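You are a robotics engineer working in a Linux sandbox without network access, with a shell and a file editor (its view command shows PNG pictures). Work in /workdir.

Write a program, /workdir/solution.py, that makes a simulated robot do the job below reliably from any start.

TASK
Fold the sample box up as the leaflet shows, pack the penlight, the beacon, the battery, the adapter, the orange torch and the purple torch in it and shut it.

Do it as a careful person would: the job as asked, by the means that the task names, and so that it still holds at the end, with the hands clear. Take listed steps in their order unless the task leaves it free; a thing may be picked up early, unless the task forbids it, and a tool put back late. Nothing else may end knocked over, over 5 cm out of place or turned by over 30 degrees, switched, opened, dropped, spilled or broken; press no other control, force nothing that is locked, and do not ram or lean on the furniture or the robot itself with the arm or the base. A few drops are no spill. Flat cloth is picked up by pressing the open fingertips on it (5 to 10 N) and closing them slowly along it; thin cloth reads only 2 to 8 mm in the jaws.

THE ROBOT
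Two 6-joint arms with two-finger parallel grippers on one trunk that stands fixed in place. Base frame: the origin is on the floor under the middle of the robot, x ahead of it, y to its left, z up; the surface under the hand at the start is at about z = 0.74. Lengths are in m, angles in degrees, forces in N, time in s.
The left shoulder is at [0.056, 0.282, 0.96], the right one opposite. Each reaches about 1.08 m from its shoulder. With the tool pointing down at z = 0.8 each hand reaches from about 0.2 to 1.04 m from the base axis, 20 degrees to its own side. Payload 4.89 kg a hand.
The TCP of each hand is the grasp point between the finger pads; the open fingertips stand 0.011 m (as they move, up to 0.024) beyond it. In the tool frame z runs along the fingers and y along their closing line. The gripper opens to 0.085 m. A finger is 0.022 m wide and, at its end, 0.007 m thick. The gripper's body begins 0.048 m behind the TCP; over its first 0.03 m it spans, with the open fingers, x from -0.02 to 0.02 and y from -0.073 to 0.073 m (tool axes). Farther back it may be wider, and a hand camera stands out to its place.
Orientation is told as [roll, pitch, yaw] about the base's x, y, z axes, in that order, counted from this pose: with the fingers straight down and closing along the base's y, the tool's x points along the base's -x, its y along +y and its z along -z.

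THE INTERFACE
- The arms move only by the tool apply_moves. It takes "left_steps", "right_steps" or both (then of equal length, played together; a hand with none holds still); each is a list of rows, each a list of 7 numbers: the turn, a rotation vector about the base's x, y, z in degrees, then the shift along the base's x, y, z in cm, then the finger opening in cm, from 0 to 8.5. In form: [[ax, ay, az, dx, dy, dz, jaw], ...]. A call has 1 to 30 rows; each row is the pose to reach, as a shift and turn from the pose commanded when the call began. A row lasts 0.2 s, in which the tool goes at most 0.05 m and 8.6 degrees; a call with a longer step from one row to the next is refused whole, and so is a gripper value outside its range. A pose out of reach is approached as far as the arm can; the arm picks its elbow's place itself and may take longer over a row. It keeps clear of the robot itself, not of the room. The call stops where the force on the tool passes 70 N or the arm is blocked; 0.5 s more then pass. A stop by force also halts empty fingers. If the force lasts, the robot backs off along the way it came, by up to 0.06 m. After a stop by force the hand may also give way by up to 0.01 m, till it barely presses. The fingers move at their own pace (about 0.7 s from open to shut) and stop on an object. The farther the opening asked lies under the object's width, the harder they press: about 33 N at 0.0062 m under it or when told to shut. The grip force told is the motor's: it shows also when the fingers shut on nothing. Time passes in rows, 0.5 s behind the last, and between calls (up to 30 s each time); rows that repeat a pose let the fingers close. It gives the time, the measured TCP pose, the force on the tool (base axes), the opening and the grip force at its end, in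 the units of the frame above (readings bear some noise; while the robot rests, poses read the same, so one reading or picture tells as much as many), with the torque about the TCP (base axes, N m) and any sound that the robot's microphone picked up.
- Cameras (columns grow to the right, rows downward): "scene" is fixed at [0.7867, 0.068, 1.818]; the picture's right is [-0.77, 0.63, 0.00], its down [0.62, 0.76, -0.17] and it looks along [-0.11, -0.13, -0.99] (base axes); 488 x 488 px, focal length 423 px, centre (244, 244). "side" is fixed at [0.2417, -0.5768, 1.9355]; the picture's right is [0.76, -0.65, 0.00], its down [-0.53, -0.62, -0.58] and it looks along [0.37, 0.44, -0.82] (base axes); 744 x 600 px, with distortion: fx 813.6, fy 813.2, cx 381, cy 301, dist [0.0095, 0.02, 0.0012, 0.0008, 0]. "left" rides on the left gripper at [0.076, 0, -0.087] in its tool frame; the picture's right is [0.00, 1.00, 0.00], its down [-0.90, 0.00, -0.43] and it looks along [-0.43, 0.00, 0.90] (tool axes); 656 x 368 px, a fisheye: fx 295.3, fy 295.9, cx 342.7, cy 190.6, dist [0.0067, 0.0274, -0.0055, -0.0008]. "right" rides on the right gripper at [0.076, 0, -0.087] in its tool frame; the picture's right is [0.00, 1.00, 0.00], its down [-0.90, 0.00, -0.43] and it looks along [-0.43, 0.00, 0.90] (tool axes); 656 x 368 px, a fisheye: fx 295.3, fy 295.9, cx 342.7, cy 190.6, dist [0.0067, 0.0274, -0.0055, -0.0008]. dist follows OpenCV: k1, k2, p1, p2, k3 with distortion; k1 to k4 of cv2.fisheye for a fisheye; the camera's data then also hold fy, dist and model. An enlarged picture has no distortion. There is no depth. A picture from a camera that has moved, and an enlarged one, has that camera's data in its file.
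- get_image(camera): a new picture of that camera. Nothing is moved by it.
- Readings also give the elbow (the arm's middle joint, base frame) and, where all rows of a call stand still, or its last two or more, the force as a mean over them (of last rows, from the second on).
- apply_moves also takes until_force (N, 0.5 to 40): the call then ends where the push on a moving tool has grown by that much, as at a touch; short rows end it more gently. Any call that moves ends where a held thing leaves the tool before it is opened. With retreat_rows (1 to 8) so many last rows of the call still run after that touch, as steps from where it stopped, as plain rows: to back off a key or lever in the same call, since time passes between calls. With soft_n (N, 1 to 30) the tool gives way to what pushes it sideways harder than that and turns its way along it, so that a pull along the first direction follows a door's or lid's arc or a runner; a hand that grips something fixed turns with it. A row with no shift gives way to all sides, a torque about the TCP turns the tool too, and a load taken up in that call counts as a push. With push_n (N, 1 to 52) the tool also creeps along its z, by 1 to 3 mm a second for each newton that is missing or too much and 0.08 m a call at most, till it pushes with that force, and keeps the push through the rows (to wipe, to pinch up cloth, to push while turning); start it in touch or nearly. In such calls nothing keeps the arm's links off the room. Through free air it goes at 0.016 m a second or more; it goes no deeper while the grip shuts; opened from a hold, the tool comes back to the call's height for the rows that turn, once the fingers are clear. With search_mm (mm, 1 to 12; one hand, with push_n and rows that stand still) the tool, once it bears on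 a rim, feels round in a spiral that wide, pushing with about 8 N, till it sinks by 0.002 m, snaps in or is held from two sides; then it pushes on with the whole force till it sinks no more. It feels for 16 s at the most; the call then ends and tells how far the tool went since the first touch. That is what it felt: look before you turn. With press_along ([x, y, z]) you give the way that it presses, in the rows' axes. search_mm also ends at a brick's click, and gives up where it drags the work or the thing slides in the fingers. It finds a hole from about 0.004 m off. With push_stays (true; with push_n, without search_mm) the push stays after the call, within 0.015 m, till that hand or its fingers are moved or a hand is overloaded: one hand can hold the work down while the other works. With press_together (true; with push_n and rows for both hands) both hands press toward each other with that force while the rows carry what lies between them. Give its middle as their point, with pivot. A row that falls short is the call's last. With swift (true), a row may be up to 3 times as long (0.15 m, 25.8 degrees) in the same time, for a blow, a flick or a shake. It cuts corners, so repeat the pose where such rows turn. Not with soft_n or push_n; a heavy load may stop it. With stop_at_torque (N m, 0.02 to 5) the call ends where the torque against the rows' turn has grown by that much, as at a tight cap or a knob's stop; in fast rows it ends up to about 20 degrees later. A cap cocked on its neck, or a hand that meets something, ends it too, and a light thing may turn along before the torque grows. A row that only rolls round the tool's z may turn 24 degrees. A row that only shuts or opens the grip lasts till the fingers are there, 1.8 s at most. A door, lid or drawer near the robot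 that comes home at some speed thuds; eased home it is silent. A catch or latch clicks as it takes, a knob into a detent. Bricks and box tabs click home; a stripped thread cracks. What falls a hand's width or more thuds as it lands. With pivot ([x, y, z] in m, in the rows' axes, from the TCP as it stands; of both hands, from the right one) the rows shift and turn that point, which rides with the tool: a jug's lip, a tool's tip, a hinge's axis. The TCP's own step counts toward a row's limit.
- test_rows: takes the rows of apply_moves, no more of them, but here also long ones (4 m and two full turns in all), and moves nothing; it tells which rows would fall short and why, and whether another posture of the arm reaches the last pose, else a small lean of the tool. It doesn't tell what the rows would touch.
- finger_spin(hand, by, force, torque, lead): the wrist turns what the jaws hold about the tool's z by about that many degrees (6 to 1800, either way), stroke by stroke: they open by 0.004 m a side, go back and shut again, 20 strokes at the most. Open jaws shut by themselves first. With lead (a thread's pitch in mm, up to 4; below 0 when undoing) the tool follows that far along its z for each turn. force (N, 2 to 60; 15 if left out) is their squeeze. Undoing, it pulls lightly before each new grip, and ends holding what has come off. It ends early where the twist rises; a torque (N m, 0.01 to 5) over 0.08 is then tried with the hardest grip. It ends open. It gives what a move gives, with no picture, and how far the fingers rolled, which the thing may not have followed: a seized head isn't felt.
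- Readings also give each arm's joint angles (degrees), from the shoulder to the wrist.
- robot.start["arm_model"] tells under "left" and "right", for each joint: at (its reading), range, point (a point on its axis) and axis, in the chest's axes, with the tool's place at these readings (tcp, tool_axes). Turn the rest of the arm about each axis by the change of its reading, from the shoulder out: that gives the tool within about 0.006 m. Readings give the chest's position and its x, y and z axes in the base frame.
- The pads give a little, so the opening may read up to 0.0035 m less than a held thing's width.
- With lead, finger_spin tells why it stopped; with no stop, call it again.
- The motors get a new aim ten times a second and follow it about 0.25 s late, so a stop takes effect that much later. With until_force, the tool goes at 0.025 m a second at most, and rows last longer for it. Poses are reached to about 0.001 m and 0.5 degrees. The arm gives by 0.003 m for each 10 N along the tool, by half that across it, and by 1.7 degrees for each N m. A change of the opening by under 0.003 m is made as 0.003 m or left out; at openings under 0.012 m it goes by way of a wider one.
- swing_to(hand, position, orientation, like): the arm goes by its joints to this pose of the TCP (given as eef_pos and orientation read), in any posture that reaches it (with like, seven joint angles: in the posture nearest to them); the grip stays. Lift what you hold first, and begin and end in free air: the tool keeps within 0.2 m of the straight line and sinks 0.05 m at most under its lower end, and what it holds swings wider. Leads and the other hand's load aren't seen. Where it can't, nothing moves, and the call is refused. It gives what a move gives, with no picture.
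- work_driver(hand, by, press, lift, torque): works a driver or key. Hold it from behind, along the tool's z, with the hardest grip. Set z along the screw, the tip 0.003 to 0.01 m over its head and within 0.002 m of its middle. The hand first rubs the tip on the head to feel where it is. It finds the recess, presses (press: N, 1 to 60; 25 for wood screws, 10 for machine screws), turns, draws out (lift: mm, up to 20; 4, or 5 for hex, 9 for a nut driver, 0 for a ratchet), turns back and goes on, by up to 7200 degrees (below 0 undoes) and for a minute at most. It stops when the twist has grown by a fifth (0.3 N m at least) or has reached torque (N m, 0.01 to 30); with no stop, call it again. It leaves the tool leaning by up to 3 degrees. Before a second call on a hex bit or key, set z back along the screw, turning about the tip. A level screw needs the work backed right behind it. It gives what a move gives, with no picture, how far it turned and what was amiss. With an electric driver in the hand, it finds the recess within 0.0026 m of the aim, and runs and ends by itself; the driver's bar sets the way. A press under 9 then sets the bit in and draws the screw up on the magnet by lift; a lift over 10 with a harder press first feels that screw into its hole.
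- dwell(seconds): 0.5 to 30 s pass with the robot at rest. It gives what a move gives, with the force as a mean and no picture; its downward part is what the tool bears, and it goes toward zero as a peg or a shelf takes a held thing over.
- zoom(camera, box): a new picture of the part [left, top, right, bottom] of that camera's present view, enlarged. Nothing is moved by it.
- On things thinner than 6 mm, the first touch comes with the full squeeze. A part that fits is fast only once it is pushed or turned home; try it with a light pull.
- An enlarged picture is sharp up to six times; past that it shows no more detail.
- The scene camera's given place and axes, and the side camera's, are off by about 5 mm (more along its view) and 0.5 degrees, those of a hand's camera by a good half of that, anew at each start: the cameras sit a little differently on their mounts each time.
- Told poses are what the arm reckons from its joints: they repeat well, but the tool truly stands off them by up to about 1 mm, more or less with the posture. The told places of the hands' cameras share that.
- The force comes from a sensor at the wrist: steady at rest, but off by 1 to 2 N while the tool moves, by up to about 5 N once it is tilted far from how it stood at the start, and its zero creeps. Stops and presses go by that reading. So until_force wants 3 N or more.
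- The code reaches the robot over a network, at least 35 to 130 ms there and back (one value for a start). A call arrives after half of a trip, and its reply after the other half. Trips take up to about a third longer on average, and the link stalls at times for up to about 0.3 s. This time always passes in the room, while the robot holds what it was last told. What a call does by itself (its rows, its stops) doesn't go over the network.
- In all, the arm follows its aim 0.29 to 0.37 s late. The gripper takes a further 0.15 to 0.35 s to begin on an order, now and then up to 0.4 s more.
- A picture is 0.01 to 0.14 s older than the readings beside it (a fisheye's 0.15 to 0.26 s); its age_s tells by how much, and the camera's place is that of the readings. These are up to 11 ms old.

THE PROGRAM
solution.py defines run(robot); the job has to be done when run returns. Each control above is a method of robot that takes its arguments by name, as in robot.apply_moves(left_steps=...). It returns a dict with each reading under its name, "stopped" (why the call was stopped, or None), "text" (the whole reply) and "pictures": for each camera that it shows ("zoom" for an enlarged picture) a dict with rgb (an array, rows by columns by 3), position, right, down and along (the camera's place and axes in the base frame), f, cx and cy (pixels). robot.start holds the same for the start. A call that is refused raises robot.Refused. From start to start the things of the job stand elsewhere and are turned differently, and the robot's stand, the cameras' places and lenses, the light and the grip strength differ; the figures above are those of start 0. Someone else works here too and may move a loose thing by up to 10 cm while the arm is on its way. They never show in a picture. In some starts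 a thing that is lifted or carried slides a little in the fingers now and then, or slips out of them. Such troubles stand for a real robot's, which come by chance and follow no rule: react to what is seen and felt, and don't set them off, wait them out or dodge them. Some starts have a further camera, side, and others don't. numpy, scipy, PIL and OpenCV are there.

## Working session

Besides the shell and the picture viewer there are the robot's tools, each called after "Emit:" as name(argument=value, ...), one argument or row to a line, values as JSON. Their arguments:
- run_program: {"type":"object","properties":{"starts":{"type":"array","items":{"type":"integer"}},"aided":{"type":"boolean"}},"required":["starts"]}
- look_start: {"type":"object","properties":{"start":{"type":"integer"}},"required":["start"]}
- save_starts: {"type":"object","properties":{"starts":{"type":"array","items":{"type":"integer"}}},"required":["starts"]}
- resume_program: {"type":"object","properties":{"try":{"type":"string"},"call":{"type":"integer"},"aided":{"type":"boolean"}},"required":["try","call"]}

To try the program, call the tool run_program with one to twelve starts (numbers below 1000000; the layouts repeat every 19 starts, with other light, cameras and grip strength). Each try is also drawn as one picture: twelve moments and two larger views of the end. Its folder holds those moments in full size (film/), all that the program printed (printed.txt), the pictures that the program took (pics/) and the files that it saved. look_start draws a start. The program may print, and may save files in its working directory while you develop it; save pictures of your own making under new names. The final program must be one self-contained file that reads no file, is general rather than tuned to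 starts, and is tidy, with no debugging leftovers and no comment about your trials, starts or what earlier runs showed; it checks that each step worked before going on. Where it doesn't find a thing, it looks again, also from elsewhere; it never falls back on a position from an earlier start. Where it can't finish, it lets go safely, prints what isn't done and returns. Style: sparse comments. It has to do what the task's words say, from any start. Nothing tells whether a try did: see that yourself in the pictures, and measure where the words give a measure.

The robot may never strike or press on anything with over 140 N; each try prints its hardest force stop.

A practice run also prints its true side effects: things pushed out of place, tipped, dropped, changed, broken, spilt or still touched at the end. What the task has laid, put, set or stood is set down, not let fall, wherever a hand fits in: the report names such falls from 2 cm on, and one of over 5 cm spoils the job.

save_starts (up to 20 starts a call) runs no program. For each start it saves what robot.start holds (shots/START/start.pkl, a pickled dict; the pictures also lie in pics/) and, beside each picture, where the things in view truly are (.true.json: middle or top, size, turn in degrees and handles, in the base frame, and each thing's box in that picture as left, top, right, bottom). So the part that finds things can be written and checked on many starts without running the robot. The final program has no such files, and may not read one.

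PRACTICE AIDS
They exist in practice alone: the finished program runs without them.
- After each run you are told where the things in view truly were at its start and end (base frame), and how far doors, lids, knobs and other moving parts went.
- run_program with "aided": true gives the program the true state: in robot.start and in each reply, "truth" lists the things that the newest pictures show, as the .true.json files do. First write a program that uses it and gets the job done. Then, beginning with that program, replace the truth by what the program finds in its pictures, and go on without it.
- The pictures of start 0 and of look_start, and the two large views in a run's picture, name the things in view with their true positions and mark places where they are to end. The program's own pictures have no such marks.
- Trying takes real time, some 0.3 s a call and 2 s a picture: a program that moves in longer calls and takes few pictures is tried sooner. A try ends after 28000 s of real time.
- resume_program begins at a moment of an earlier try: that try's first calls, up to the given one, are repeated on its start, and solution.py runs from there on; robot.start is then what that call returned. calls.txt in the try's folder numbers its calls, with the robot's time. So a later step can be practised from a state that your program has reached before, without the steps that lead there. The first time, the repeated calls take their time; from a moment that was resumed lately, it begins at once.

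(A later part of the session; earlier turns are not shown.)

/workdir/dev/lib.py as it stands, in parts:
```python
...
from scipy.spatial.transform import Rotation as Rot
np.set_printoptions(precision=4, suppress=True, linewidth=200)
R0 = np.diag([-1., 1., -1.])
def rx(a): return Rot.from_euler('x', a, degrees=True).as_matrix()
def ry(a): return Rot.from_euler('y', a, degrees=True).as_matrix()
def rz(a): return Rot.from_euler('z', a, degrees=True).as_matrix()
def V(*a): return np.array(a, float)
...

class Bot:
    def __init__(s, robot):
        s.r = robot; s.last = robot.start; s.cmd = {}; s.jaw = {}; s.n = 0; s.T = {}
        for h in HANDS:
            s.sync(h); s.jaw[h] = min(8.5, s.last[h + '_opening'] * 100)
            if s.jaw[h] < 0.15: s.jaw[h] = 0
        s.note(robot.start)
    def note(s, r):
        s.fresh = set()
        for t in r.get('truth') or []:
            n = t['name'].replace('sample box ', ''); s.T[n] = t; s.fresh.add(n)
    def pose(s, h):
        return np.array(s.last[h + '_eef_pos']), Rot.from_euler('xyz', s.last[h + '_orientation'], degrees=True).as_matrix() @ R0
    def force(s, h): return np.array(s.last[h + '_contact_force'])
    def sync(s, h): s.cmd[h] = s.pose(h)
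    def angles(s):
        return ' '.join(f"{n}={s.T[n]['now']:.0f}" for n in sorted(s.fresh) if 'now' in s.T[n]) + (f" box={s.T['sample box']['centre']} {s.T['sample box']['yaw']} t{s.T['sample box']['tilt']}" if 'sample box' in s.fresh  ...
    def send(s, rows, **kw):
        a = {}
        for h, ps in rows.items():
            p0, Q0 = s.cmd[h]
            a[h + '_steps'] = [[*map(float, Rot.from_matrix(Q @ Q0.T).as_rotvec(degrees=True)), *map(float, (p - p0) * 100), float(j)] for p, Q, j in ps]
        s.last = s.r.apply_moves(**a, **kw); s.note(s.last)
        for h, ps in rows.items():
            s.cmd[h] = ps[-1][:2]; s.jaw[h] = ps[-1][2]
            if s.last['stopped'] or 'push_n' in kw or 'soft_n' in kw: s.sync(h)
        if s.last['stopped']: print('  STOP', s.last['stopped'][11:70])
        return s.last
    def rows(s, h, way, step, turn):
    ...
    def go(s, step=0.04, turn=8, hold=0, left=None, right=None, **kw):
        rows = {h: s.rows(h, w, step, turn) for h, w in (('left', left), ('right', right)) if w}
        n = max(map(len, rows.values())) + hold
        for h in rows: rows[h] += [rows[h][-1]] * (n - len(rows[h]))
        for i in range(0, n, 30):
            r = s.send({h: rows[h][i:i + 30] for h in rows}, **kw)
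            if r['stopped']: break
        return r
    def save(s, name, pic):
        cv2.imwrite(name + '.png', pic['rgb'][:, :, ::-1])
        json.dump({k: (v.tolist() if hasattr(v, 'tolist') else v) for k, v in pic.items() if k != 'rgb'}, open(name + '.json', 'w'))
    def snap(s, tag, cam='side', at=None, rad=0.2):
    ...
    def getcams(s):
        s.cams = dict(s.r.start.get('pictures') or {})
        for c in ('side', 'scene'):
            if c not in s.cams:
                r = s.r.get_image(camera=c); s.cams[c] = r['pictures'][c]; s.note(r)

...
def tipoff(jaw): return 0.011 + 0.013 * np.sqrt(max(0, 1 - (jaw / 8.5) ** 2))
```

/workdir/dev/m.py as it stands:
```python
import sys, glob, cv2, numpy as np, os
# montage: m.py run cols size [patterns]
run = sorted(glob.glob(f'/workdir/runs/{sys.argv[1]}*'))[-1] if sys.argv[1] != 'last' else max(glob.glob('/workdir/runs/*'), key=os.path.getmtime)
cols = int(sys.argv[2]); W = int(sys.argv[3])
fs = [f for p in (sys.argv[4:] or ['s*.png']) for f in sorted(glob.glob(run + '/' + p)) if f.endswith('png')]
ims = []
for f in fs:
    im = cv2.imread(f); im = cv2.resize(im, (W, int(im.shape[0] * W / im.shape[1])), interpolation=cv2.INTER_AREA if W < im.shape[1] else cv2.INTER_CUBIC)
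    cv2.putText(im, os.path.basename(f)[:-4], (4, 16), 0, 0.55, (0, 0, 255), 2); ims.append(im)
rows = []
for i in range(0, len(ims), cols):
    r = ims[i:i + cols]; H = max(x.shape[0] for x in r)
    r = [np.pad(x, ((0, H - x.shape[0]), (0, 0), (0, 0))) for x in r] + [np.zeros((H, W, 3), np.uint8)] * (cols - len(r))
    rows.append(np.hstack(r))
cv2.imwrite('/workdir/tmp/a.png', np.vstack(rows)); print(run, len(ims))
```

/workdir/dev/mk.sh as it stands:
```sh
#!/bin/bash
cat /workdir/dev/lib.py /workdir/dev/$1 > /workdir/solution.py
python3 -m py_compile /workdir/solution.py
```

View /workdir/tmp/a.png

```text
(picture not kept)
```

```bash
cd /workdir; ls runs dev; cat runs/008_start1/calls.txt | tail -4; python3 - <<'EOF'
import json,glob,pickle,numpy as np
# table edge / leaflet relative to the box are needed later; list item places in the box frame
for i in range(19):
    seen={}
    for f in glob.glob(f'/workdir/shots/{i}/pics/*.true.json'):
        for t in json.load(open(f))['things']: seen[(t['name'],tuple(t.get('centre',t.get('top'))))]=t
    b=[t for t in seen.values() if t['name']=='sample box'][0]; y=np.radians(b['yaw']); R=np.array([[np.cos(y),np.sin(y)],[-np.sin(y),np.cos(y)]])
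    print(i,b['centre'][:2],b['yaw'],' '.join(f"{t['name'][:3]}({(R@(np.array(t['centre'][:2])-b['centre'][:2]))[0]*100:.0f},{(R@(np.array(t['centre'][:2])-b['centre'][:2]))[1]*100:.0f})" for t in seen.values() if not t['name'].startswith('sample')))
EOF
```

```text
dev:
e1.py
e2.py
e3.py
lib.py
m.py
mk.sh

runs:
002_start3
003_start1
004_start1
005_start1
006_start1
007_start1
008_start1
37 72.8 s zoom
38 76.3 s apply_moves
39 106.9 s dwell
40 107.0 s zoom
0 [0.8, -0.042] 7.0 pen(-19,26) bea(15,24) bat(-5,43) ada(-13,-35) tor(-17,-18) tor(-8,-25)
1 [0.62, -0.182] -5.0 pen(-1,48) bea(22,53) bat(10,44) ada(22,-30) tor(-5,-29) tor(5,-30)
2 [0.577, -0.089] -21.0 pen(-16,46) bea(-3,48) bat(-19,27) ada(20,-10) tor(1,-26) tor(25,-17)
3 [0.706, -0.067] 10.0 pen(16,46) bea(23,10) bat(29,25) ada(25,-3) tor(-10,-22) tor(9,-28)
4 [0.643, -0.09] 13.0 pen(21,33) bea(21,22) bat(45,33) ada(-2,-32) tor(-11,-22) tor(8,-28)
5 [0.764, -0.169] -19.0 pen(-17,40) bea(-20,22) bat(5,45) ada(22,2) tor(-3,-28) tor(21,-23)
6 [0.719, -0.106] 24.0 pen(21,32) bea(37,12) bat(23,12) ada(-1,-31) tor(-23,-25) tor(4,-24)
7 [0.685, -0.038] 20.0 pen(15,38) bea(25,6) bat(28,18) ada(-15,-41) tor(-10,-23) tor(-2,-40)
8 [0.585, -0.109] -9.0 pen(19,48) bea(-14,32) bat(-16,40) ada(33,-16) tor(2,-33) tor(19,-13)
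9 [0.694, 0.009] -7.0 pen(-12,41) bea(6,42) bat(17,22) ada(24,3) tor(-4,-25) tor(20,-19)
10 [0.75, -0.064] -11.0 pen(-6,50) bea(-17,48) bat(8,42) ada(19,10) tor(-11,-23) tor(0,-23)
11 [0.61, -0.162] -1.0 pen(-1,45) bea(16,48) bat(15,33) ada(8,-39) tor(-10,-22) tor(9,-24)
12 [0.833, 0.017] 174.0 pen(26,-22) bea(0,-28) bat(19,-22) ada(-20,29) tor(18,45) tor(-7,38)
13 [0.696, 0.012] -18.0 pen(-17,35) bea(17,16) bat(11,40) ada(23,-13) tor(5,-27) tor(3,-37)
14 [0.635, -0.135] -1.0 pen(25,47) bea(2,50) bat(1,41) ada(23,-15) tor(-7,-25) tor(16,-26)
15 [0.743, -0.067] 18.0 pen(20,37) bea(20,16) bat(5,43) ada(-5,-25) tor(-19,-16) tor(-2,-34)
16 [0.669, -0.096] 21.0 pen(36,24) bea(30,29) bat(20,34) ada(5,-30) tor(-6,-21) tor(-1,-36)
17 [0.717, -0.151] 16.0 pen(10,41) bea(-8,36) bat(24,33) ada(-20,-35) tor(-18,-17) tor(-11,-27)
18 [0.74, -0.105] 27.0 pen(23,21) bea(37,22) bat(7,46) ada(2,-27) tor(-22,-15) tor(-19,-27)
```

```bash
cd /workdir
cat > dev/prim.py <<'EOF'

TIP = 0.0232
def unit(v): return v / np.linalg.norm(v)
def cs(a): return np.cos(np.radians(a)), np.sin(np.radians(a))
UP = V(0, 0, 1)
class Box:
    def __init__(s, c, yaw):
        ey = rz(yaw) @ V(0, 1, 0); ex = rz(yaw) @ V(1, 0, 0)
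        s.m = 1 if ey[1] > 0 else -1
        s.M = np.array([ex * s.m, ey, UP]).T; s.c = V(c[0], c[1], 0.74)
        s.A, s.B = ('right', 'left') if s.m > 0 else ('left', 'right')
    def p(s, v): return s.c + s.M @ np.array(v, float)
    def inv(s, p): return s.M.T @ (np.array(p) - s.c)
    def Q(s, yaw=0, ly=0, lx=0): return s.M @ ry(lx) @ rx(-ly) @ rz(yaw) @ R0 @ np.diag([1, s.m, 1])

class Job(Bot):
    def truth(s):
        s.F = Box(s.T['sample box']['centre'], s.T['sample box']['yaw'])
    def rep(s, t, h=None):
        x = ''
        if h: x = f"tip={s.F.inv(s.pose(h)[0] + s.pose(h)[1][:, 2] * TIP) * 1e3} f={s.F.M.T @ s.force(h)} jaw={s.last[h + '_opening']}"
        a = s.angles().replace('left ', 'L').replace('right ', 'R').replace(' ear', 'E').replace(' wall', 'W').replace('lid wing', 'wing')
        print(f"[{s.calls}] {t}", x, a, s.last.get('sound', '') or '')
    def mv(s, h, way, **kw): return s.go(**{h: way}, **kw)
    def tip(s, v, Q, jaw=0, loc=None):
        return (s.F.p(v) - Q @ (V(0, 0, tipoff(jaw) - 0.0008) if loc is None else loc), Q, jaw)
    def rise(s, h, z=0.12):
        p = s.pose(h)[0]; s.sync(h)
        s.mv(h, [(V(p[0], p[1], max(p[2] + 0.02, 0.74 + z)), None)], step=0.02); s.sync(h)
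    def hold(s, h, x, y, force=45, jaw=6.0, lean=28):
        sg = 1 if h == s.F.B else -1
        Q = s.F.Q(-90 * sg, ly=lean * sg)
        s.mv(h, [s.tip((x, y, 0.09), Q, jaw), s.tip((x, y, 0.02), Q, jaw)])
        s.mv(h, [s.tip((x, y, -0.004), Q, jaw)], step=0.005, until_force=4)
        s.mv(h, [(None, None)], hold=4, push_n=force, push_stays=True, press_along=[0, 0, -1])
    def park(s, h, y=0.25):
        sg = 1 if h == s.F.B else -1
        s.mv(h, [s.tip((0, y * sg, 0.16), s.F.Q(0), s.jaw[h])])
    def peel(s, h, hinge, out, L, end, force=20, yaw=0, first=None):
        F = s.F; hinge = V(*hinge, 0.0015); out = V(*out, 0); Q = F.Q(yaw)
        loc = V(-0.011 * np.sign((F.M @ out) @ Q[:, 0]), 0, TIP)
        at = lambda r, z: (F.p(hinge + out * r + UP * (z - 0.0015)) - Q @ loc, Q, 0)
        s.mv(h, [at(L + 0.003, 0.08), at(L + 0.003, 0.012)])
        s.mv(h, [at(L + 0.003, -0.003)], step=0.002, until_force=3)
        s.mv(h, [(None, None)], hold=5, push_n=force, press_along=list(F.M @ -out))
        def polar():
            p, Qn = s.pose(h); e = F.inv(p + Qn @ loc) - hinge
            return np.hypot(e @ out, e[2]), np.degrees(np.arctan2(e[2], e @ out))
        ray = lambda a: out * cs(a)[0] + UP * cs(a)[1]
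        r, a = polar(); r0 = r
        while a < end - 3:
            b = min(end, a + (10 if a < 15 else 25)); p0 = s.cmd[h][0]
            n = int(np.ceil(np.radians(b - a) * r / 0.003))
            s.mv(h, [(p0 + F.M @ (ray(t) - ray(a)) * r, None) for t in np.linspace(a, b, n + 1)[1:]], hold=1, push_n=force, press_along=list(F.M @ -ray((a + b) / 2)))
            r, a = polar(); s.rep(f'peel r={r * 1e3:.1f} a={a:.0f}', h)
            if r < r0 - 0.006: print('SLIP'); return False
        return True
    def side(s, sx):
        F = s.F; A = F.A
        s.peel(A, (sx * 0.0865, -0.03), (sx, 0), 0.049, 110)
        p = s.pose(A)[0]; s.sync(A); Q = F.Q(0)
        s.mv(A, [s.tip((sx * 0.062, -0.03, 0.0355), Q)], step=0.003, hold=1); s.rep('over', A)
        s.mv(A, [s.tip((sx * 0.075, -0.03, 0.05), Q), s.tip((sx * 0.085, -0.03, 0.075), Q)], step=0.006); s.sync(A); s.rep('free', A)
    def ear(s, h, sx, sy, end=150, side=72):
        F = s.F; Q = F.Q(0)
        up = V(sx * cs(side)[0], 0, cs(side)[1]); inn = V(-sx * cs(side)[1], 0, cs(side)[0]); fw = V(0, sy, 0)
        def at(a, gap=0.0):
            d = fw * cs(a)[0] + inn * cs(a)[1]; n = fw * cs(a)[1] - inn * cs(a)[0]
            e = V(sx * 0.0865, sy * 0.088, 0.0015) + up * 0.024 + d * 0.038
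            n2 = unit(V(n[0], n[1], 0))
            return s.tip(e + n2 * (0.0015 + gap + 0.011 * abs(n2[0]) + 0.008 * abs(n2[1])), Q)
        p0 = at(0, 0.016)
        s.mv(h, [(p0[0] + UP * 0.07, Q, 0), p0])
        s.mv(h, [at(a) for a in np.linspace(0, end, 16)], step=0.01, hold=1); s.rep('ear', h)
        s.mv(h, [at(a) for a in np.linspace(end, 65, 8)], step=0.015)
        s.mv(h, [(s.cmd[h][0] + UP * 0.06, None)]); s.rep('free', h)
EOF
python3 - <<'EOF'
s=open('/workdir/dev/lib.py').read()
s=s.replace("s.r = robot; s.last","s.calls = 0; s.r = Count(robot, s); s.last")
s=s.replace("class Bot:","""class Count:
    def __init__(s, r, o): s._r = r; s._o = o
    def __getattr__(s, n):
        f = getattr(s._r, n)
        if n in ('start', 'Refused'): return f
        def g(**k):
            s._o.calls += 1
            return f(**k)
        return g

class Bot:""")
s=s.replace("if s.last['stopped']: print","if s.last['stopped'] and 'as was asked' not in s.last['stopped']: print").replace("[11:70]","[11:200]")
s=s.replace("precision=4","precision=1")
s=s.replace("s.last = s.r.apply_moves(**a, **kw); s.note(s.last)","s.last = s.r.apply_moves(**a, **kw); s.note(s.last)\n        for l in s.last['text'].split('\\n'):\n            if any(w in l for w in ('sound', 'click', 'short', 'heard')): print('   ', l[:200])")
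open('/workdir/dev/lib.py','w').write(s)
EOF
sed -i 's|/workdir/dev/lib.py /workdir/dev/$1|/workdir/dev/lib.py /workdir/dev/prim.py /workdir/dev/$1|' dev/mk.sh
cat > dev/e4.py <<'EOF'
def run(robot):
    j = Job(robot); j.getcams(); j.truth(); F = j.F
    j.park(F.A, 0.2)
    j.hold(F.B, -0.015, 0.04)
    j.side(1)
    j.rise(F.B, 0.05); j.truth()
    j.park(F.A, 0.2)
    j.hold(F.B, 0.015, 0.04)
    j.side(-1); j.truth()
    j.ear(F.A, -1, -1); j.ear(F.A, 1, -1)
    j.snap('a', 'side', F.p((0, 0, 0.03)), 0.16)
    j.park(F.A, 0.2); j.rise(F.B); j.park(F.B, 0.2); j.truth()
    j.hold(F.A, 0, -0.01, force=20, jaw=4, lean=15)
    j.ear(F.B, -1, 1); j.ear(F.B, 1, 1)
    j.park(F.B, 0.2); j.rise(F.A); j.park(F.A, 0.2); j.rep('end')
    j.snap('b', 'side', F.p((0, 0, 0.03)), 0.16)
EOF
dev/mk.sh e4.py
```

```text
(no output)
```

Emit:
run_program(
  starts=[1],
  aided=true,
)

```text
start 1: the program ran to its end; ended at 119 s after 54 calls; force stops 0; side effects: none; picture: runs/009_start1/film.png
truly, at the start (base frame, m): sample box middle [0.62, -0.182, 0.741], turned -5.0 degrees; penlight middle [0.651, 0.302, 0.749], turned -40.0 degrees; sample box inside top [0.62, -0.18, 0.743], turned -5.0 degrees; beacon middle [0.884, 0.322, 0.753], turned 3.0 degrees; battery middle [0.758, 0.243, 0.748], turned -129.0 degrees; adapter middle [0.814, -0.505, 0.751], turned -67.0 degrees; torch middle [0.543, -0.462, 0.751], turned -17.0 degrees; torch middle [0.645, -0.481, 0.751], turned -20.0 degrees; sample box lid flap middle [0.648, 0.151, 0.741], turned to 0.0 degrees (shut 90.0, open 0.0); sample box left lid wing middle [0.539, 0.056, 0.741], turned to 0.0 degrees (shut 90.0, open 0.0); sample box lid middle [0.639, 0.044, 0.741], turned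 to 0.0 degrees (shut 90.0, open 0.0); sample box inner wall middle [0.606, -0.353, 0.741], turned to 0.0 degrees (shut 90.0, open 0.0); sample box wall top middle [0.608, -0.326, 0.741], turned to -0.0 degrees (shut 90.0, open 0.0); sample box right lid wing middle [0.74, 0.039, 0.741], turned to 0.0 degrees (shut 90.0, open 0.0); sample box front wall middle [0.61, -0.298, 0.741], turned to -0.0 degrees (shut 90.0, open 0.0); sample box right front ear middle [0.721, -0.308, 0.741], turned to -0.0 degrees (shut 90.0, open 0.0)
truly, at the end (base frame, m): sample box middle [0.625, -0.183, 0.741], turned -4.0 degrees; penlight middle [0.651, 0.302, 0.749], turned -40.0 degrees; sample box inside top [0.625, -0.181, 0.743], turned -4.0 degrees; beacon middle [0.884, 0.322, 0.753], turned 3.0 degrees; battery middle [0.758, 0.243, 0.748], turned -129.0 degrees; adapter middle [0.814, -0.505, 0.751], turned -67.0 degrees; torch middle [0.543, -0.462, 0.751], turned -17.0 degrees; torch middle [0.645, -0.481, 0.751], turned -20.0 degrees; sample box inner wall middle [0.612, -0.354, 0.742], turned to -0.0 degrees (shut 90.0, open 0.0); sample box lid middle [0.642, 0.044, 0.742], turned to -0.2 degrees (shut 90.0, open 0.0); sample box wall top middle [0.614, -0.326, 0.742], turned to -0.0 degrees (shut 90.0, open 0.0); sample box right front ear middle [0.689, -0.284, 0.776], turned to 75.0 degrees (shut 90.0, open 0.0); sample box left front ear middle [0.545, -0.273, 0.776], turned to 73.5 degrees (shut 90.0, open 0.0); sample box left back ear middle [0.559, -0.082, 0.775], turned to 75.2 degrees (shut 90.0, open 0.0); sample box right back ear middle [0.705, -0.093, 0.775], turned to 74.4 degrees (shut 90.0, open 0.0); sample box front wall middle [0.616, -0.298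, 0.742], turned to 0.2 degrees (shut 90.0, open 0.0)
truly, parts that move: sample box lid flap turns from 90 (shut) to 0 (open) degrees: 0 at the start, 0 to 0 on the way, 0 at the end; sample box left lid wing turns from 90 (shut) to 0 (open) degrees: 0 at the start, 0 to 0 on the way, 0 at the end; sample box lid turns from 90 (shut) to 0 (open) degrees: 0 at the start, -0.5 to 0 on the way, -0.2 at the end; sample box inner wall turns from 90 (shut) to 0 (open) degrees: 0 at the start, 0 to 0 on the way, -0 at the end; sample box wall top turns from 90 (shut) to 0 (open) degrees: -0 at the start, -0 to -0 on the way, -0 at the end; sample box right lid wing turns from 90 (shut) to 0 (open) degrees: 0 at the start, 0 to 0 on the way, -0 at the end; sample box front wall turns from 90 (shut) to 0 (open) degrees: -0 at the start, -0 to 0.6 on the way, 0.2 at the end; sample box right front ear turns from 90 (shut) to 0 (open) degrees: -0 at the start, -3.7 to 144.9 on the way, 75 at the end
E=1 LfrontE=0 Lside=16 lid=-0 RbackE=-1 Rside=70 box=[0.624, -0.183, 0.741] -4.0 t0 
[24] peel r=41.9 a=24 tip=[-135.8  -31.6   18.5] f=[-17.4  -3.4   1.9] jaw=0.0 backW=0 frontW=1 LbackE=1 LfrontE=0 Lside=26 lid=-0 RbackE=-1 Rside=70 box=[0.625, -0.183, 0.741] -4.0 t0 
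[25] peel r=40.0 a=55 tip=[-120.2  -30.8   34.5] f=[-9.8 -2.9  4.1] jaw=0.0 backW=0 frontW=1 LbackE=1 LfrontE=0 Lside=54 lid=-0 RbackE=-1 Rside=70 box=[0.626, -0.183, 0.741] -4.0 t0 
SLIP
[26] over tip=[-60.6 -29.2  34.3] f=[-4.   1.   1.8] jaw=0.0 backW=0 frontW=0 LbackE=-1 LfrontE=-0 Lside=134 RbackE=-1 Rside=70W top=-0 box=[0.626, -0.183, 0.741] -4.0 t0 
[27] free tip=[-82.1 -29.1  73.8] f=[-0.2  0.4 -0.4] jaw=0.0 backW=0 frontW=0 LbackE=-1 LfrontE=-0 Lside=69 RbackE=-1 Rside=70W top=-0 box=[0.626, -0.183, 0.741] -4.0 t0 
[29] ear tip=[-62.8 -63.7  30.6] f=[ 0.1 -0.4  1.6] jaw=0.0 backW=0 frontW=0 LbackE=-1 LfrontE=143 Lside=68 RbackE=-1 Rside=70W top=-0 box=[0.626, -0.183, 0.741] -4.0 t0 
[31] free tip=[ -66.8 -116.5   95.6] f=[-0.6 -0.  -0.4] jaw=0.0 backW=0 frontW=0 LbackE=-1 LfrontE=74 Lside=64 RbackE=-1 Rside=70W top=-0 box=[0.626, -0.183, 0.741] -4.0 t0 
[33] ear tip=[ 62.5 -63.8  30.4] f=[-1.2 -1.   0.6] jaw=0.0 backW=0 frontW=0 LbackE=-1 Lside=64 RbackE=-1 RfrontE=145 Rside=68W top=-0 box=[0.626, -0.183, 0.741] -4.0 t0 
[35] free tip=[  66.5 -116.9   95.3] f=[-0.6  0.3 -0.1] jaw=0.0 backW=0 frontW=0 LbackE=-1 Lside=64 RbackE=-1 RfrontE=75 Rside=65W top=-0 box=[0.626, -0.183, 0.741] -4.0 t0 
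  STOP row 4 (left hand): the held thing left the tool; the commanded pose is now the measured one
[44] ear tip=[-62.8  62.7  30.8] f=[-0.1  0.3 -0.3] jaw=0.0 backW=0 frontW=0 LbackE=145 LfrontE=74 Lside=67 RfrontE=75 Rside=65W top=-0 box=[0.625, -0.183, 0.741] -4.0 t0 
[46] free tip=[-67.  116.1  95.3] f=[-0.1  0.5 -0.7] jaw=0.0 backW=0 frontW=0 LbackE=75 LfrontE=74 Lside=63 RfrontE=75 Rside=65W top=-0 box=[0.625, -0.183, 0.741] -4.0 t0 
[48] ear tip=[62.7 63.  30.9] f=[-1.   0.7  1.1] jaw=0.0 backW=0 frontW=0 LfrontE=74 Lside=63 RbackE=144 RfrontE=75 Rside=67W top=-0 box=[0.625, -0.183, 0.741] -4.0 t0 
[50] free tip=[ 66.6 116.3  95.9] f=[-0.1 -0.6 -0.5] jaw=0.0 frontW=0 LbackE=75 LfrontE=74 Lside=63 RbackE=74 RfrontE=75 Rside=65W top=-0 box=[0.625, -0.183, 0.741] -4.0 t0 
  STOP row 3 (right hand): the held thing left the tool; the commanded pose is now the measured one
[53] end  frontW=0 innerW=-0 LbackE=75 LfrontE=74 lid=-0 RbackE=74 RfrontE=75W top=-0 box=[0.625, -0.183, 0.741] -4.0 t0
```

```bash
cd /workdir; head -16 runs/009_start1/printed.txt | cut -c1-230; python3 dev/m.py last 2 700
```

```text
[8] peel r=47.2 a=11 tip=[143.8 -30.8  10.6] f=[18.8 -1.3 -0.3] jaw=0.0 backW=0 frontW=-0 LbackE=0 Lside=0 lid=-0 RbackE=0 RfrontE=-0 Rside=12 box=[0.62, -0.182, 0.741] -5.0 t0 
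[9] peel r=47.1 a=22 tip=[141.2 -31.4  19.3] f=[19.9 -2.2  1.4] jaw=0.0 backW=0 frontW=-0 LbackE=0 Lside=0 lid=-0 RbackE=0 RfrontE=-0 Rside=23 box=[0.619, -0.182, 0.741] -5.0 t0 
[10] peel r=47.2 a=51 tip=[127.1 -31.3  38.6] f=[15.  -2.  11.2] jaw=0.0 backW=0 frontW=-0 LbackE=0 Lside=0 lid=-0 RbackE=0 RfrontE=-0 Rside=52 box=[0.619, -0.182, 0.741] -5.0 t0 
[11] peel r=28.2 a=90 tip=[ 97.5 -29.4  29.8] f=[ 4.9 -1.3  3.3] jaw=0.0 backW=0 frontW=-0 LbackE=0 Lside=0 RbackE=0 RfrontE=-0 Rside=91W top=-0 box=[0.619, -0.182, 0.741] -5.0 t0 
SLIP
[12] over tip=[ 62.4 -30.3  35.1] f=[ 5.3 -0.2  1.6] jaw=0.0 backW=0 frontW=-0 LbackE=0 Lside=0 RbackE=-4 RfrontE=-4 Rside=136W top=-0 box=[0.619, -0.182, 0.741] -5.0 t0 
[13] free tip=[ 83.3 -29.8  73.6] f=[-0.4 -0.4  0.4] jaw=0.0 backW=0 frontW=-0 LbackE=0 Lside=0 RbackE=-1 RfrontE=-1 Rside=71W top=-0 box=[0.619, -0.182, 0.741] -5.0 t0 
  STOP row 2 (left hand): the held thing left the tool; the commanded pose is now the measured one
[22] peel r=44.4 a=2 tip=[-141.9  -31.2    3.3] f=[-16.5  -1.   -0.6] jaw=0.0 backW=0 frontW=1 LbackE=1 LfrontE=0 Lside=8 lid=-0 RbackE=-1 Rside=70 box=[0.623, -0.182, 0.741] -4.0 t0 
[23] peel r=42.8 a=11 tip=[-139.5  -31.5    9.9] f=[-16.   -3.2  -1.3] jaw=0.0 backW=0 frontW=1 LbackE=1 LfrontE=0 Lside=16 lid=-0 RbackE=-1 Rside=70 box=[0.624, -0.183, 0.741] -4.0 t0 
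[24] peel r=41.9 a=24 tip=[-135.8  -31.6   18.5] f=[-17.4  -3.4   1.9] jaw=0.0 backW=0 frontW=1 LbackE=1 LfrontE=0 Lside=26 lid=-0 RbackE=-1 Rside=70 box=[0.625, -0.183, 0.741] -4.0 t0 
[25] peel r=40.0 a=55 tip=[-120.2  -30.8   34.5] f=[-9.8 -2.9  4.1] jaw=0.0 backW=0 frontW=1 LbackE=1 LfrontE=0 Lside=54 lid=-0 RbackE=-1 Rside=70 box=[0.626, -0.183, 0.741] -4.0 t0 
SLIP
[26] over tip=[-60.6 -29.2  34.3] f=[-4.   1.   1.8] jaw=0.0 backW=0 frontW=0 LbackE=-1 LfrontE=-0 Lside=134 RbackE=-1 Rside=70W top=-0 box=[0.626, -0.183, 0.741] -4.0 t0 
[27] free tip=[-82.1 -29.1  73.8] f=[-0.2  0.4 -0.4] jaw=0.0 backW=0 frontW=0 LbackE=-1 LfrontE=-0 Lside=69 RbackE=-1 Rside=70W top=-0 box=[0.626, -0.183, 0.741] -4.0 t0 
[29] ear tip=[-62.8 -63.7  30.6] f=[ 0.1 -0.4  1.6] jaw=0.0 backW=0 frontW=0 LbackE=-1 LfrontE=143 Lside=68 RbackE=-1 Rside=70W top=-0 box=[0.626, -0.183, 0.741] -4.0 t0 
/workdir/runs/009_start1 2
```

View /workdir/tmp/a.png

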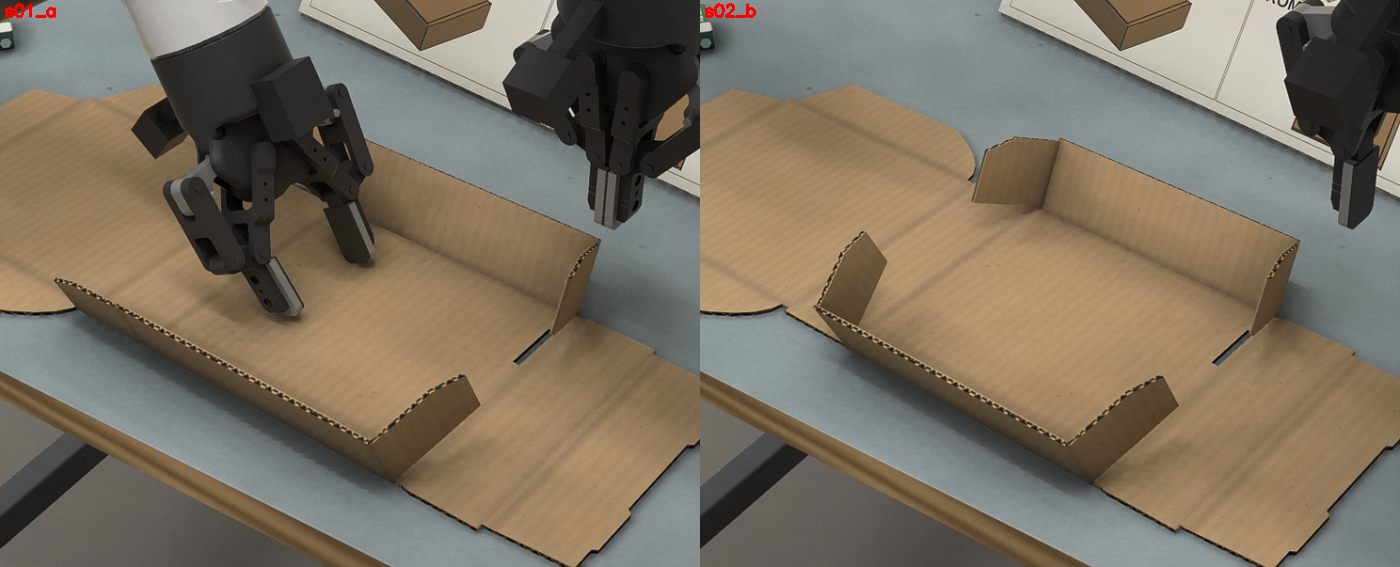

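```bash
cd /workdir; tail -2 runs/009_start1/calls.txt; python3 - <<'EOF'
s=open('/workdir/dev/lib.py').read()
s=s.replace("""        for i in range(0, n, 30):
            r = s.send({h: rows[h][i:i + 30] for h in rows}, **kw)
            if r['stopped']: break
        return r""","""        for i in range(0, n, 30):
            r = s.send({h: rows[h][i:i + 30] for h in rows}, **kw)
            if r['stopped']: break
        if r['stopped'] and 'held thing' in r['stopped'] and not kw:
            return s.go(step, turn, hold, *[w and [rows[h][-1]] for h, w in (('left', left), ('right', right))])
        return r""")
s=s.replace("'as was asked' not in s.last['stopped']:","'as was asked' not in s.last['stopped'] and 'held thing' not in s.last['stopped']:")
open('/workdir/dev/lib.py','w').write(s)
s=open('/workdir/dev/prim.py').read()
s=s.replace("replace('lid wing', 'wing')","replace('lid wing', 'wing').replace('W top', ' top')")
open('/workdir/dev/prim.py','w').write(s)
EOF
cat > dev/e5.py <<'EOF'
def run(robot):
    j = Job(robot); j.getcams(); j.truth(); F = j.F; A = F.A
    j.hold(F.B, 0, 0.03, force=35, jaw=4, lean=20)
    j.peel(A, (0, -0.0916), (0, -1), 0.101, 35, force=10, yaw=90)
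    j.snap('a', 'side', F.p((0, -0.08, 0.04)), 0.12)
    p = j.pose(A)[0]; j.sync(A)
    j.mv(A, [(p + F.M @ V(0, -0.03, 0.01), None)], step=0.006); j.sync(A); j.rep('free', A)
    j.snap('b', 'side', F.p((0, -0.08, 0.04)), 0.12)
EOF
dev/mk.sh e5.py
```

```text
53 118.4 s apply_moves
54 118.5 s zoom
```

Emit:
resume_program(
  try="009_start1",
  call=54,
  aided=true,
)

```text
start 1: the program ran to its end; ended at 143 s after 14 calls; force stops 0; side effects: sample box is still touched; picture: runs/010_start1/film.png
truly, at the start (base frame, m): sample box middle [0.62, -0.182, 0.741], turned -5.0 degrees; penlight middle [0.651, 0.302, 0.749], turned -40.0 degrees; sample box inside top [0.62, -0.18, 0.743], turned -5.0 degrees; beacon middle [0.884, 0.322, 0.753], turned 3.0 degrees; battery middle [0.758, 0.243, 0.748], turned -129.0 degrees; adapter middle [0.814, -0.505, 0.751], turned -67.0 degrees; torch middle [0.543, -0.462, 0.751], turned -17.0 degrees; torch middle [0.645, -0.481, 0.751], turned -20.0 degrees; sample box lid flap middle [0.648, 0.151, 0.741], turned to 0.0 degrees (shut 90.0, open 0.0); sample box left lid wing middle [0.539, 0.056, 0.741], turned to 0.0 degrees (shut 90.0, open 0.0); sample box lid middle [0.639, 0.044, 0.741], turned to 0.0 degrees (shut 90.0, open 0.0); sample box inner wall middle [0.606, -0.353, 0.741], turned to 0.0 degrees (shut 90.0, open 0.0); sample box wall top middle [0.608, -0.326, 0.741], turned to -0.0 degrees (shut 90.0, open 0.0); sample box right lid wing middle [0.74, 0.039, 0.741], turned to 0.0 degrees (shut 90.0, open 0.0); sample box front wall middle [0.61, -0.298, 0.741], turned to -0.0 degrees (shut 90.0, open 0.0); sample box right front ear middle [0.721, -0.308, 0.741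], turned to -0.0 degrees (shut 90.0, open 0.0)
truly, at the end (base frame, m): sample box middle [0.625, -0.183, 0.741], turned -4.0 degrees; penlight middle [0.651, 0.302, 0.749], turned -40.0 degrees; sample box inside top [0.626, -0.181, 0.743], turned -4.0 degrees; beacon middle [0.884, 0.322, 0.753], turned 3.0 degrees; battery middle [0.758, 0.243, 0.748], turned -129.0 degrees; adapter middle [0.814, -0.505, 0.751], turned -67.0 degrees; torch middle [0.543, -0.462, 0.751], turned -17.0 degrees; torch middle [0.645, -0.481, 0.751], turned -20.0 degrees; sample box back wall middle [0.634, -0.067, 0.741], turned to 0.2 degrees (shut 90.0, open 0.0); sample box inner wall middle [0.612, -0.353, 0.747], turned to -0.8 degrees (shut 90.0, open 0.0); sample box right back ear middle [0.706, -0.093, 0.775], turned to 74.3 degrees (shut 90.0, open 0.0); sample box left back ear middle [0.559, -0.082, 0.775], turned to 75.2 degrees (shut 90.0, open 0.0); sample box right side middle [0.722, -0.19, 0.764], turned to 64.6 degrees (shut 90.0, open 0.0); sample box left side middle [0.528, -0.175, 0.763], turned to 63.3 degrees (shut 90.0, open 0.0); sample box wall top middle [0.614, -0.326, 0.743], turned to 9.3 degrees (shut 90.0, open 0.0); sample box front wall middle [0.616, -0.299, 0.742], turned to 0.5 degrees (shut 90.0, open 0.0)
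truly, parts that move: sample box lid flap turns from 90 (shut) to 0 (open) degrees: 0 at the start, 0 to 0 on the way, 0 at the end; sample box left lid wing turns from 90 (shut) to 0 (open) degrees: 0 at the start, 0 to 0 on the way, 0 at the end; sample box lid turns from 90 (shut) to 0 (open) degrees: 0 at the start, -0.5 to 0 on the way, -0.2 at the end; sample box inner wall turns from 90 (shut) to 0 (open) degrees: 0 at the start, -0.8 to 14.3 on the way, -0.8 at the end; sample box wall top turns from 90 (shut) to 0 (open) degrees: -0 at the start, -0 to 30.2 on the way, 9.3 at the end; sample box right lid wing turns from 90 (shut) to 0 (open) degrees: 0 at the start, 0 to 0 on the way, -0 at the end; sample box front wall turns from 90 (shut) to 0 (open) degrees: -0 at the start, -0 to 14 on the way, 0.5 at the end; sample box right front ear turns from 90 (shut) to 0 (open) degrees: -0 at the start, -3.7 to 144.9 on the way, 75 at the end
[9] peel r=101.3 a=9 tip=[   0.1 -202.5   18.3] f=[-2.1 -7.9  1. ] jaw=0.0 backW=0 frontW=5 innerW=5 LbackE=75 Lside=63 RbackE=74 Rside=65 top=5 box=[0.625, -0.183, 0.741] -4.0 t0 
[10] peel r=99.8 a=19 tip=[   0.1 -196.8   34.6] f=[-0.3 -8.2  2.5] jaw=0.0 backW=0 frontW=9 innerW=10 LbackE=75 Lside=63 RbackE=74 Rside=65 top=11 box=[0.625, -0.183, 0.741] -4.0 t0 
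[11] peel r=94.8 a=36 tip=[   0.3 -179.6   56.8] f=[ 0.1 -5.5  2.4] jaw=0.0 backW=0 frontW=14 innerW=14 LbackE=75 Lside=63 RbackE=74 Rside=65 top=30 box=[0.625, -0.183, 0.741] -4.0 t0 
SLIP
[13] free tip=[   0.3 -207.1   67. ] f=[-0.9  0.   0.5] jaw=0.0 backW=0 frontW=0 innerW=-1 LbackE=75 Lside=63 RbackE=74 Rside=65 top=9 box=[0.625, -0.183, 0.741] -4.0 t0
```

```bash
cd /workdir; sed -i "s/if r < r0 - 0.006: print/if r < r0 * 0.8: print/" dev/prim.py; cat >> dev/prim.py <<'EOF'
    def chain(s, al, be, d):
        ray = lambda a: V(0, -cs(a)[0], cs(a)[1])
        a = al + be
        return V(0, -0.0916, 0.0015) + 0.049 * ray(al) + 0.007 * ray(al + min(be, 90)) + d * ray(a) + 0.0015 * V(0, -cs(a)[1], -cs(a)[0])
    def front_up(s):
        F = s.F; A = F.A
        s.hold(F.B, 0, 0.04, force=35, jaw=4, lean=25)
        s.peel(A, (0, -0.0916), (0, -1), 0.101, 50, force=8, yaw=90)
        p = s.pose(A)[0]; s.sync(A); Q = F.Q(90)
        s.mv(A, [(p + F.M @ V(0, -0.03, 0.01), None)], step=0.006); s.sync(A); s.rep('free', A)
        s.mv(A, [s.tip((0, -0.21, 0.06), Q), s.tip((0, -0.21, 0.008), Q)])
        s.snap('a', 'side', F.p((0, -0.1, 0.04)), 0.12)
        for y, z in ((-0.19, 0.018), (-0.17, 0.045), (-0.145, 0.065), (-0.12, 0.075), (-0.10, 0.08), (-0.085, 0.08)):
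            s.mv(A, [s.tip((0, y - 0.011, z), Q)], step=0.006); s.rep('raise', A)
        s.snap('b', 'side', F.p((0, -0.1, 0.04)), 0.12)
        s.mv(A, [s.tip((0, -0.13, 0.075), Q), s.tip((0, -0.17, 0.07), Q)], step=0.01); s.rep('free', A)
    def roll(s):
        F = s.F; A = F.A; jaw = 4.0
        def at(y, z, lean, jaw=jaw):
            Q = F.Q(0, ly=-lean)
            return (F.p((0, y, z)) - Q @ V(0, s.F.m * jaw / 200, tipoff(jaw) - 0.0008), Q, jaw)
        s.mv(A, [at(-0.17, 0.07, 15)])
        for y, z, lean in ((-0.13, 0.072, 15), (-0.10, 0.078, 15), (-0.08, 0.078, 15), (-0.068, 0.07, 15), (-0.06, 0.06, 10), (-0.056, 0.05, 5), (-0.056, 0.04, 0), (-0.056, 0.03, 0), (-0.056, 0.022, 0)):
            s.mv(A, [at(y, z, lean)], step=0.005); s.rep('roll', A)
            if z in (0.07, 0.04): s.snap('c', 'side', F.p((0, -0.08, 0.04)), 0.12)
        for jw in (3.2, 2.4, 1.6, 1.0, 0.4):
            s.mv(A, [at(-0.0935 + max(jw, 1.0) / 100, 0.02, 0, jw)], hold=3); s.rep('pinch', A)
        s.snap('d', 'side', F.p((0, -0.08, 0.04)), 0.12)
        s.mv(A, [(None, None, 3.0)], hold=3); s.rep('open', A)
        s.mv(A, [(s.cmd[A][0] + UP * 0.07, None)]); s.rep('up', A)
        s.snap('e', 'side', F.p((0, -0.04, 0.04)), 0.14)
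EOF
cat > dev/e5.py <<'EOF'
def run(robot):
    j = Job(robot); j.getcams(); j.truth()
    j.front_up(); j.roll()
EOF
python3 - <<'EOF'
s=open('/workdir/dev/prim.py').read()
s=s.replace("""        print(f"[{s.calls}] {t}", x, a, s.last.get('sound', '') or '')""","""        print(f"[{s.calls}] {t}", x, ' '.join(w for w in a.split(' box=')[0].split() if not any(k in w for k in s.hide)), s.last.get('sound', '') or '')
    hide = ()""").replace(""" jaw={s.last[h + '_opening']}\"""",""" j={s.last[h + '_opening'] * 1e3:.0f}\"""")
open('/workdir/dev/prim.py','w').write(s)
EOF
sed -i 's/j.front_up()/j.hide = ("back", "lid", "wing"); j.front_up()/' dev/e5.py; dev/mk.sh e5.py
```

```text
(no output)
```

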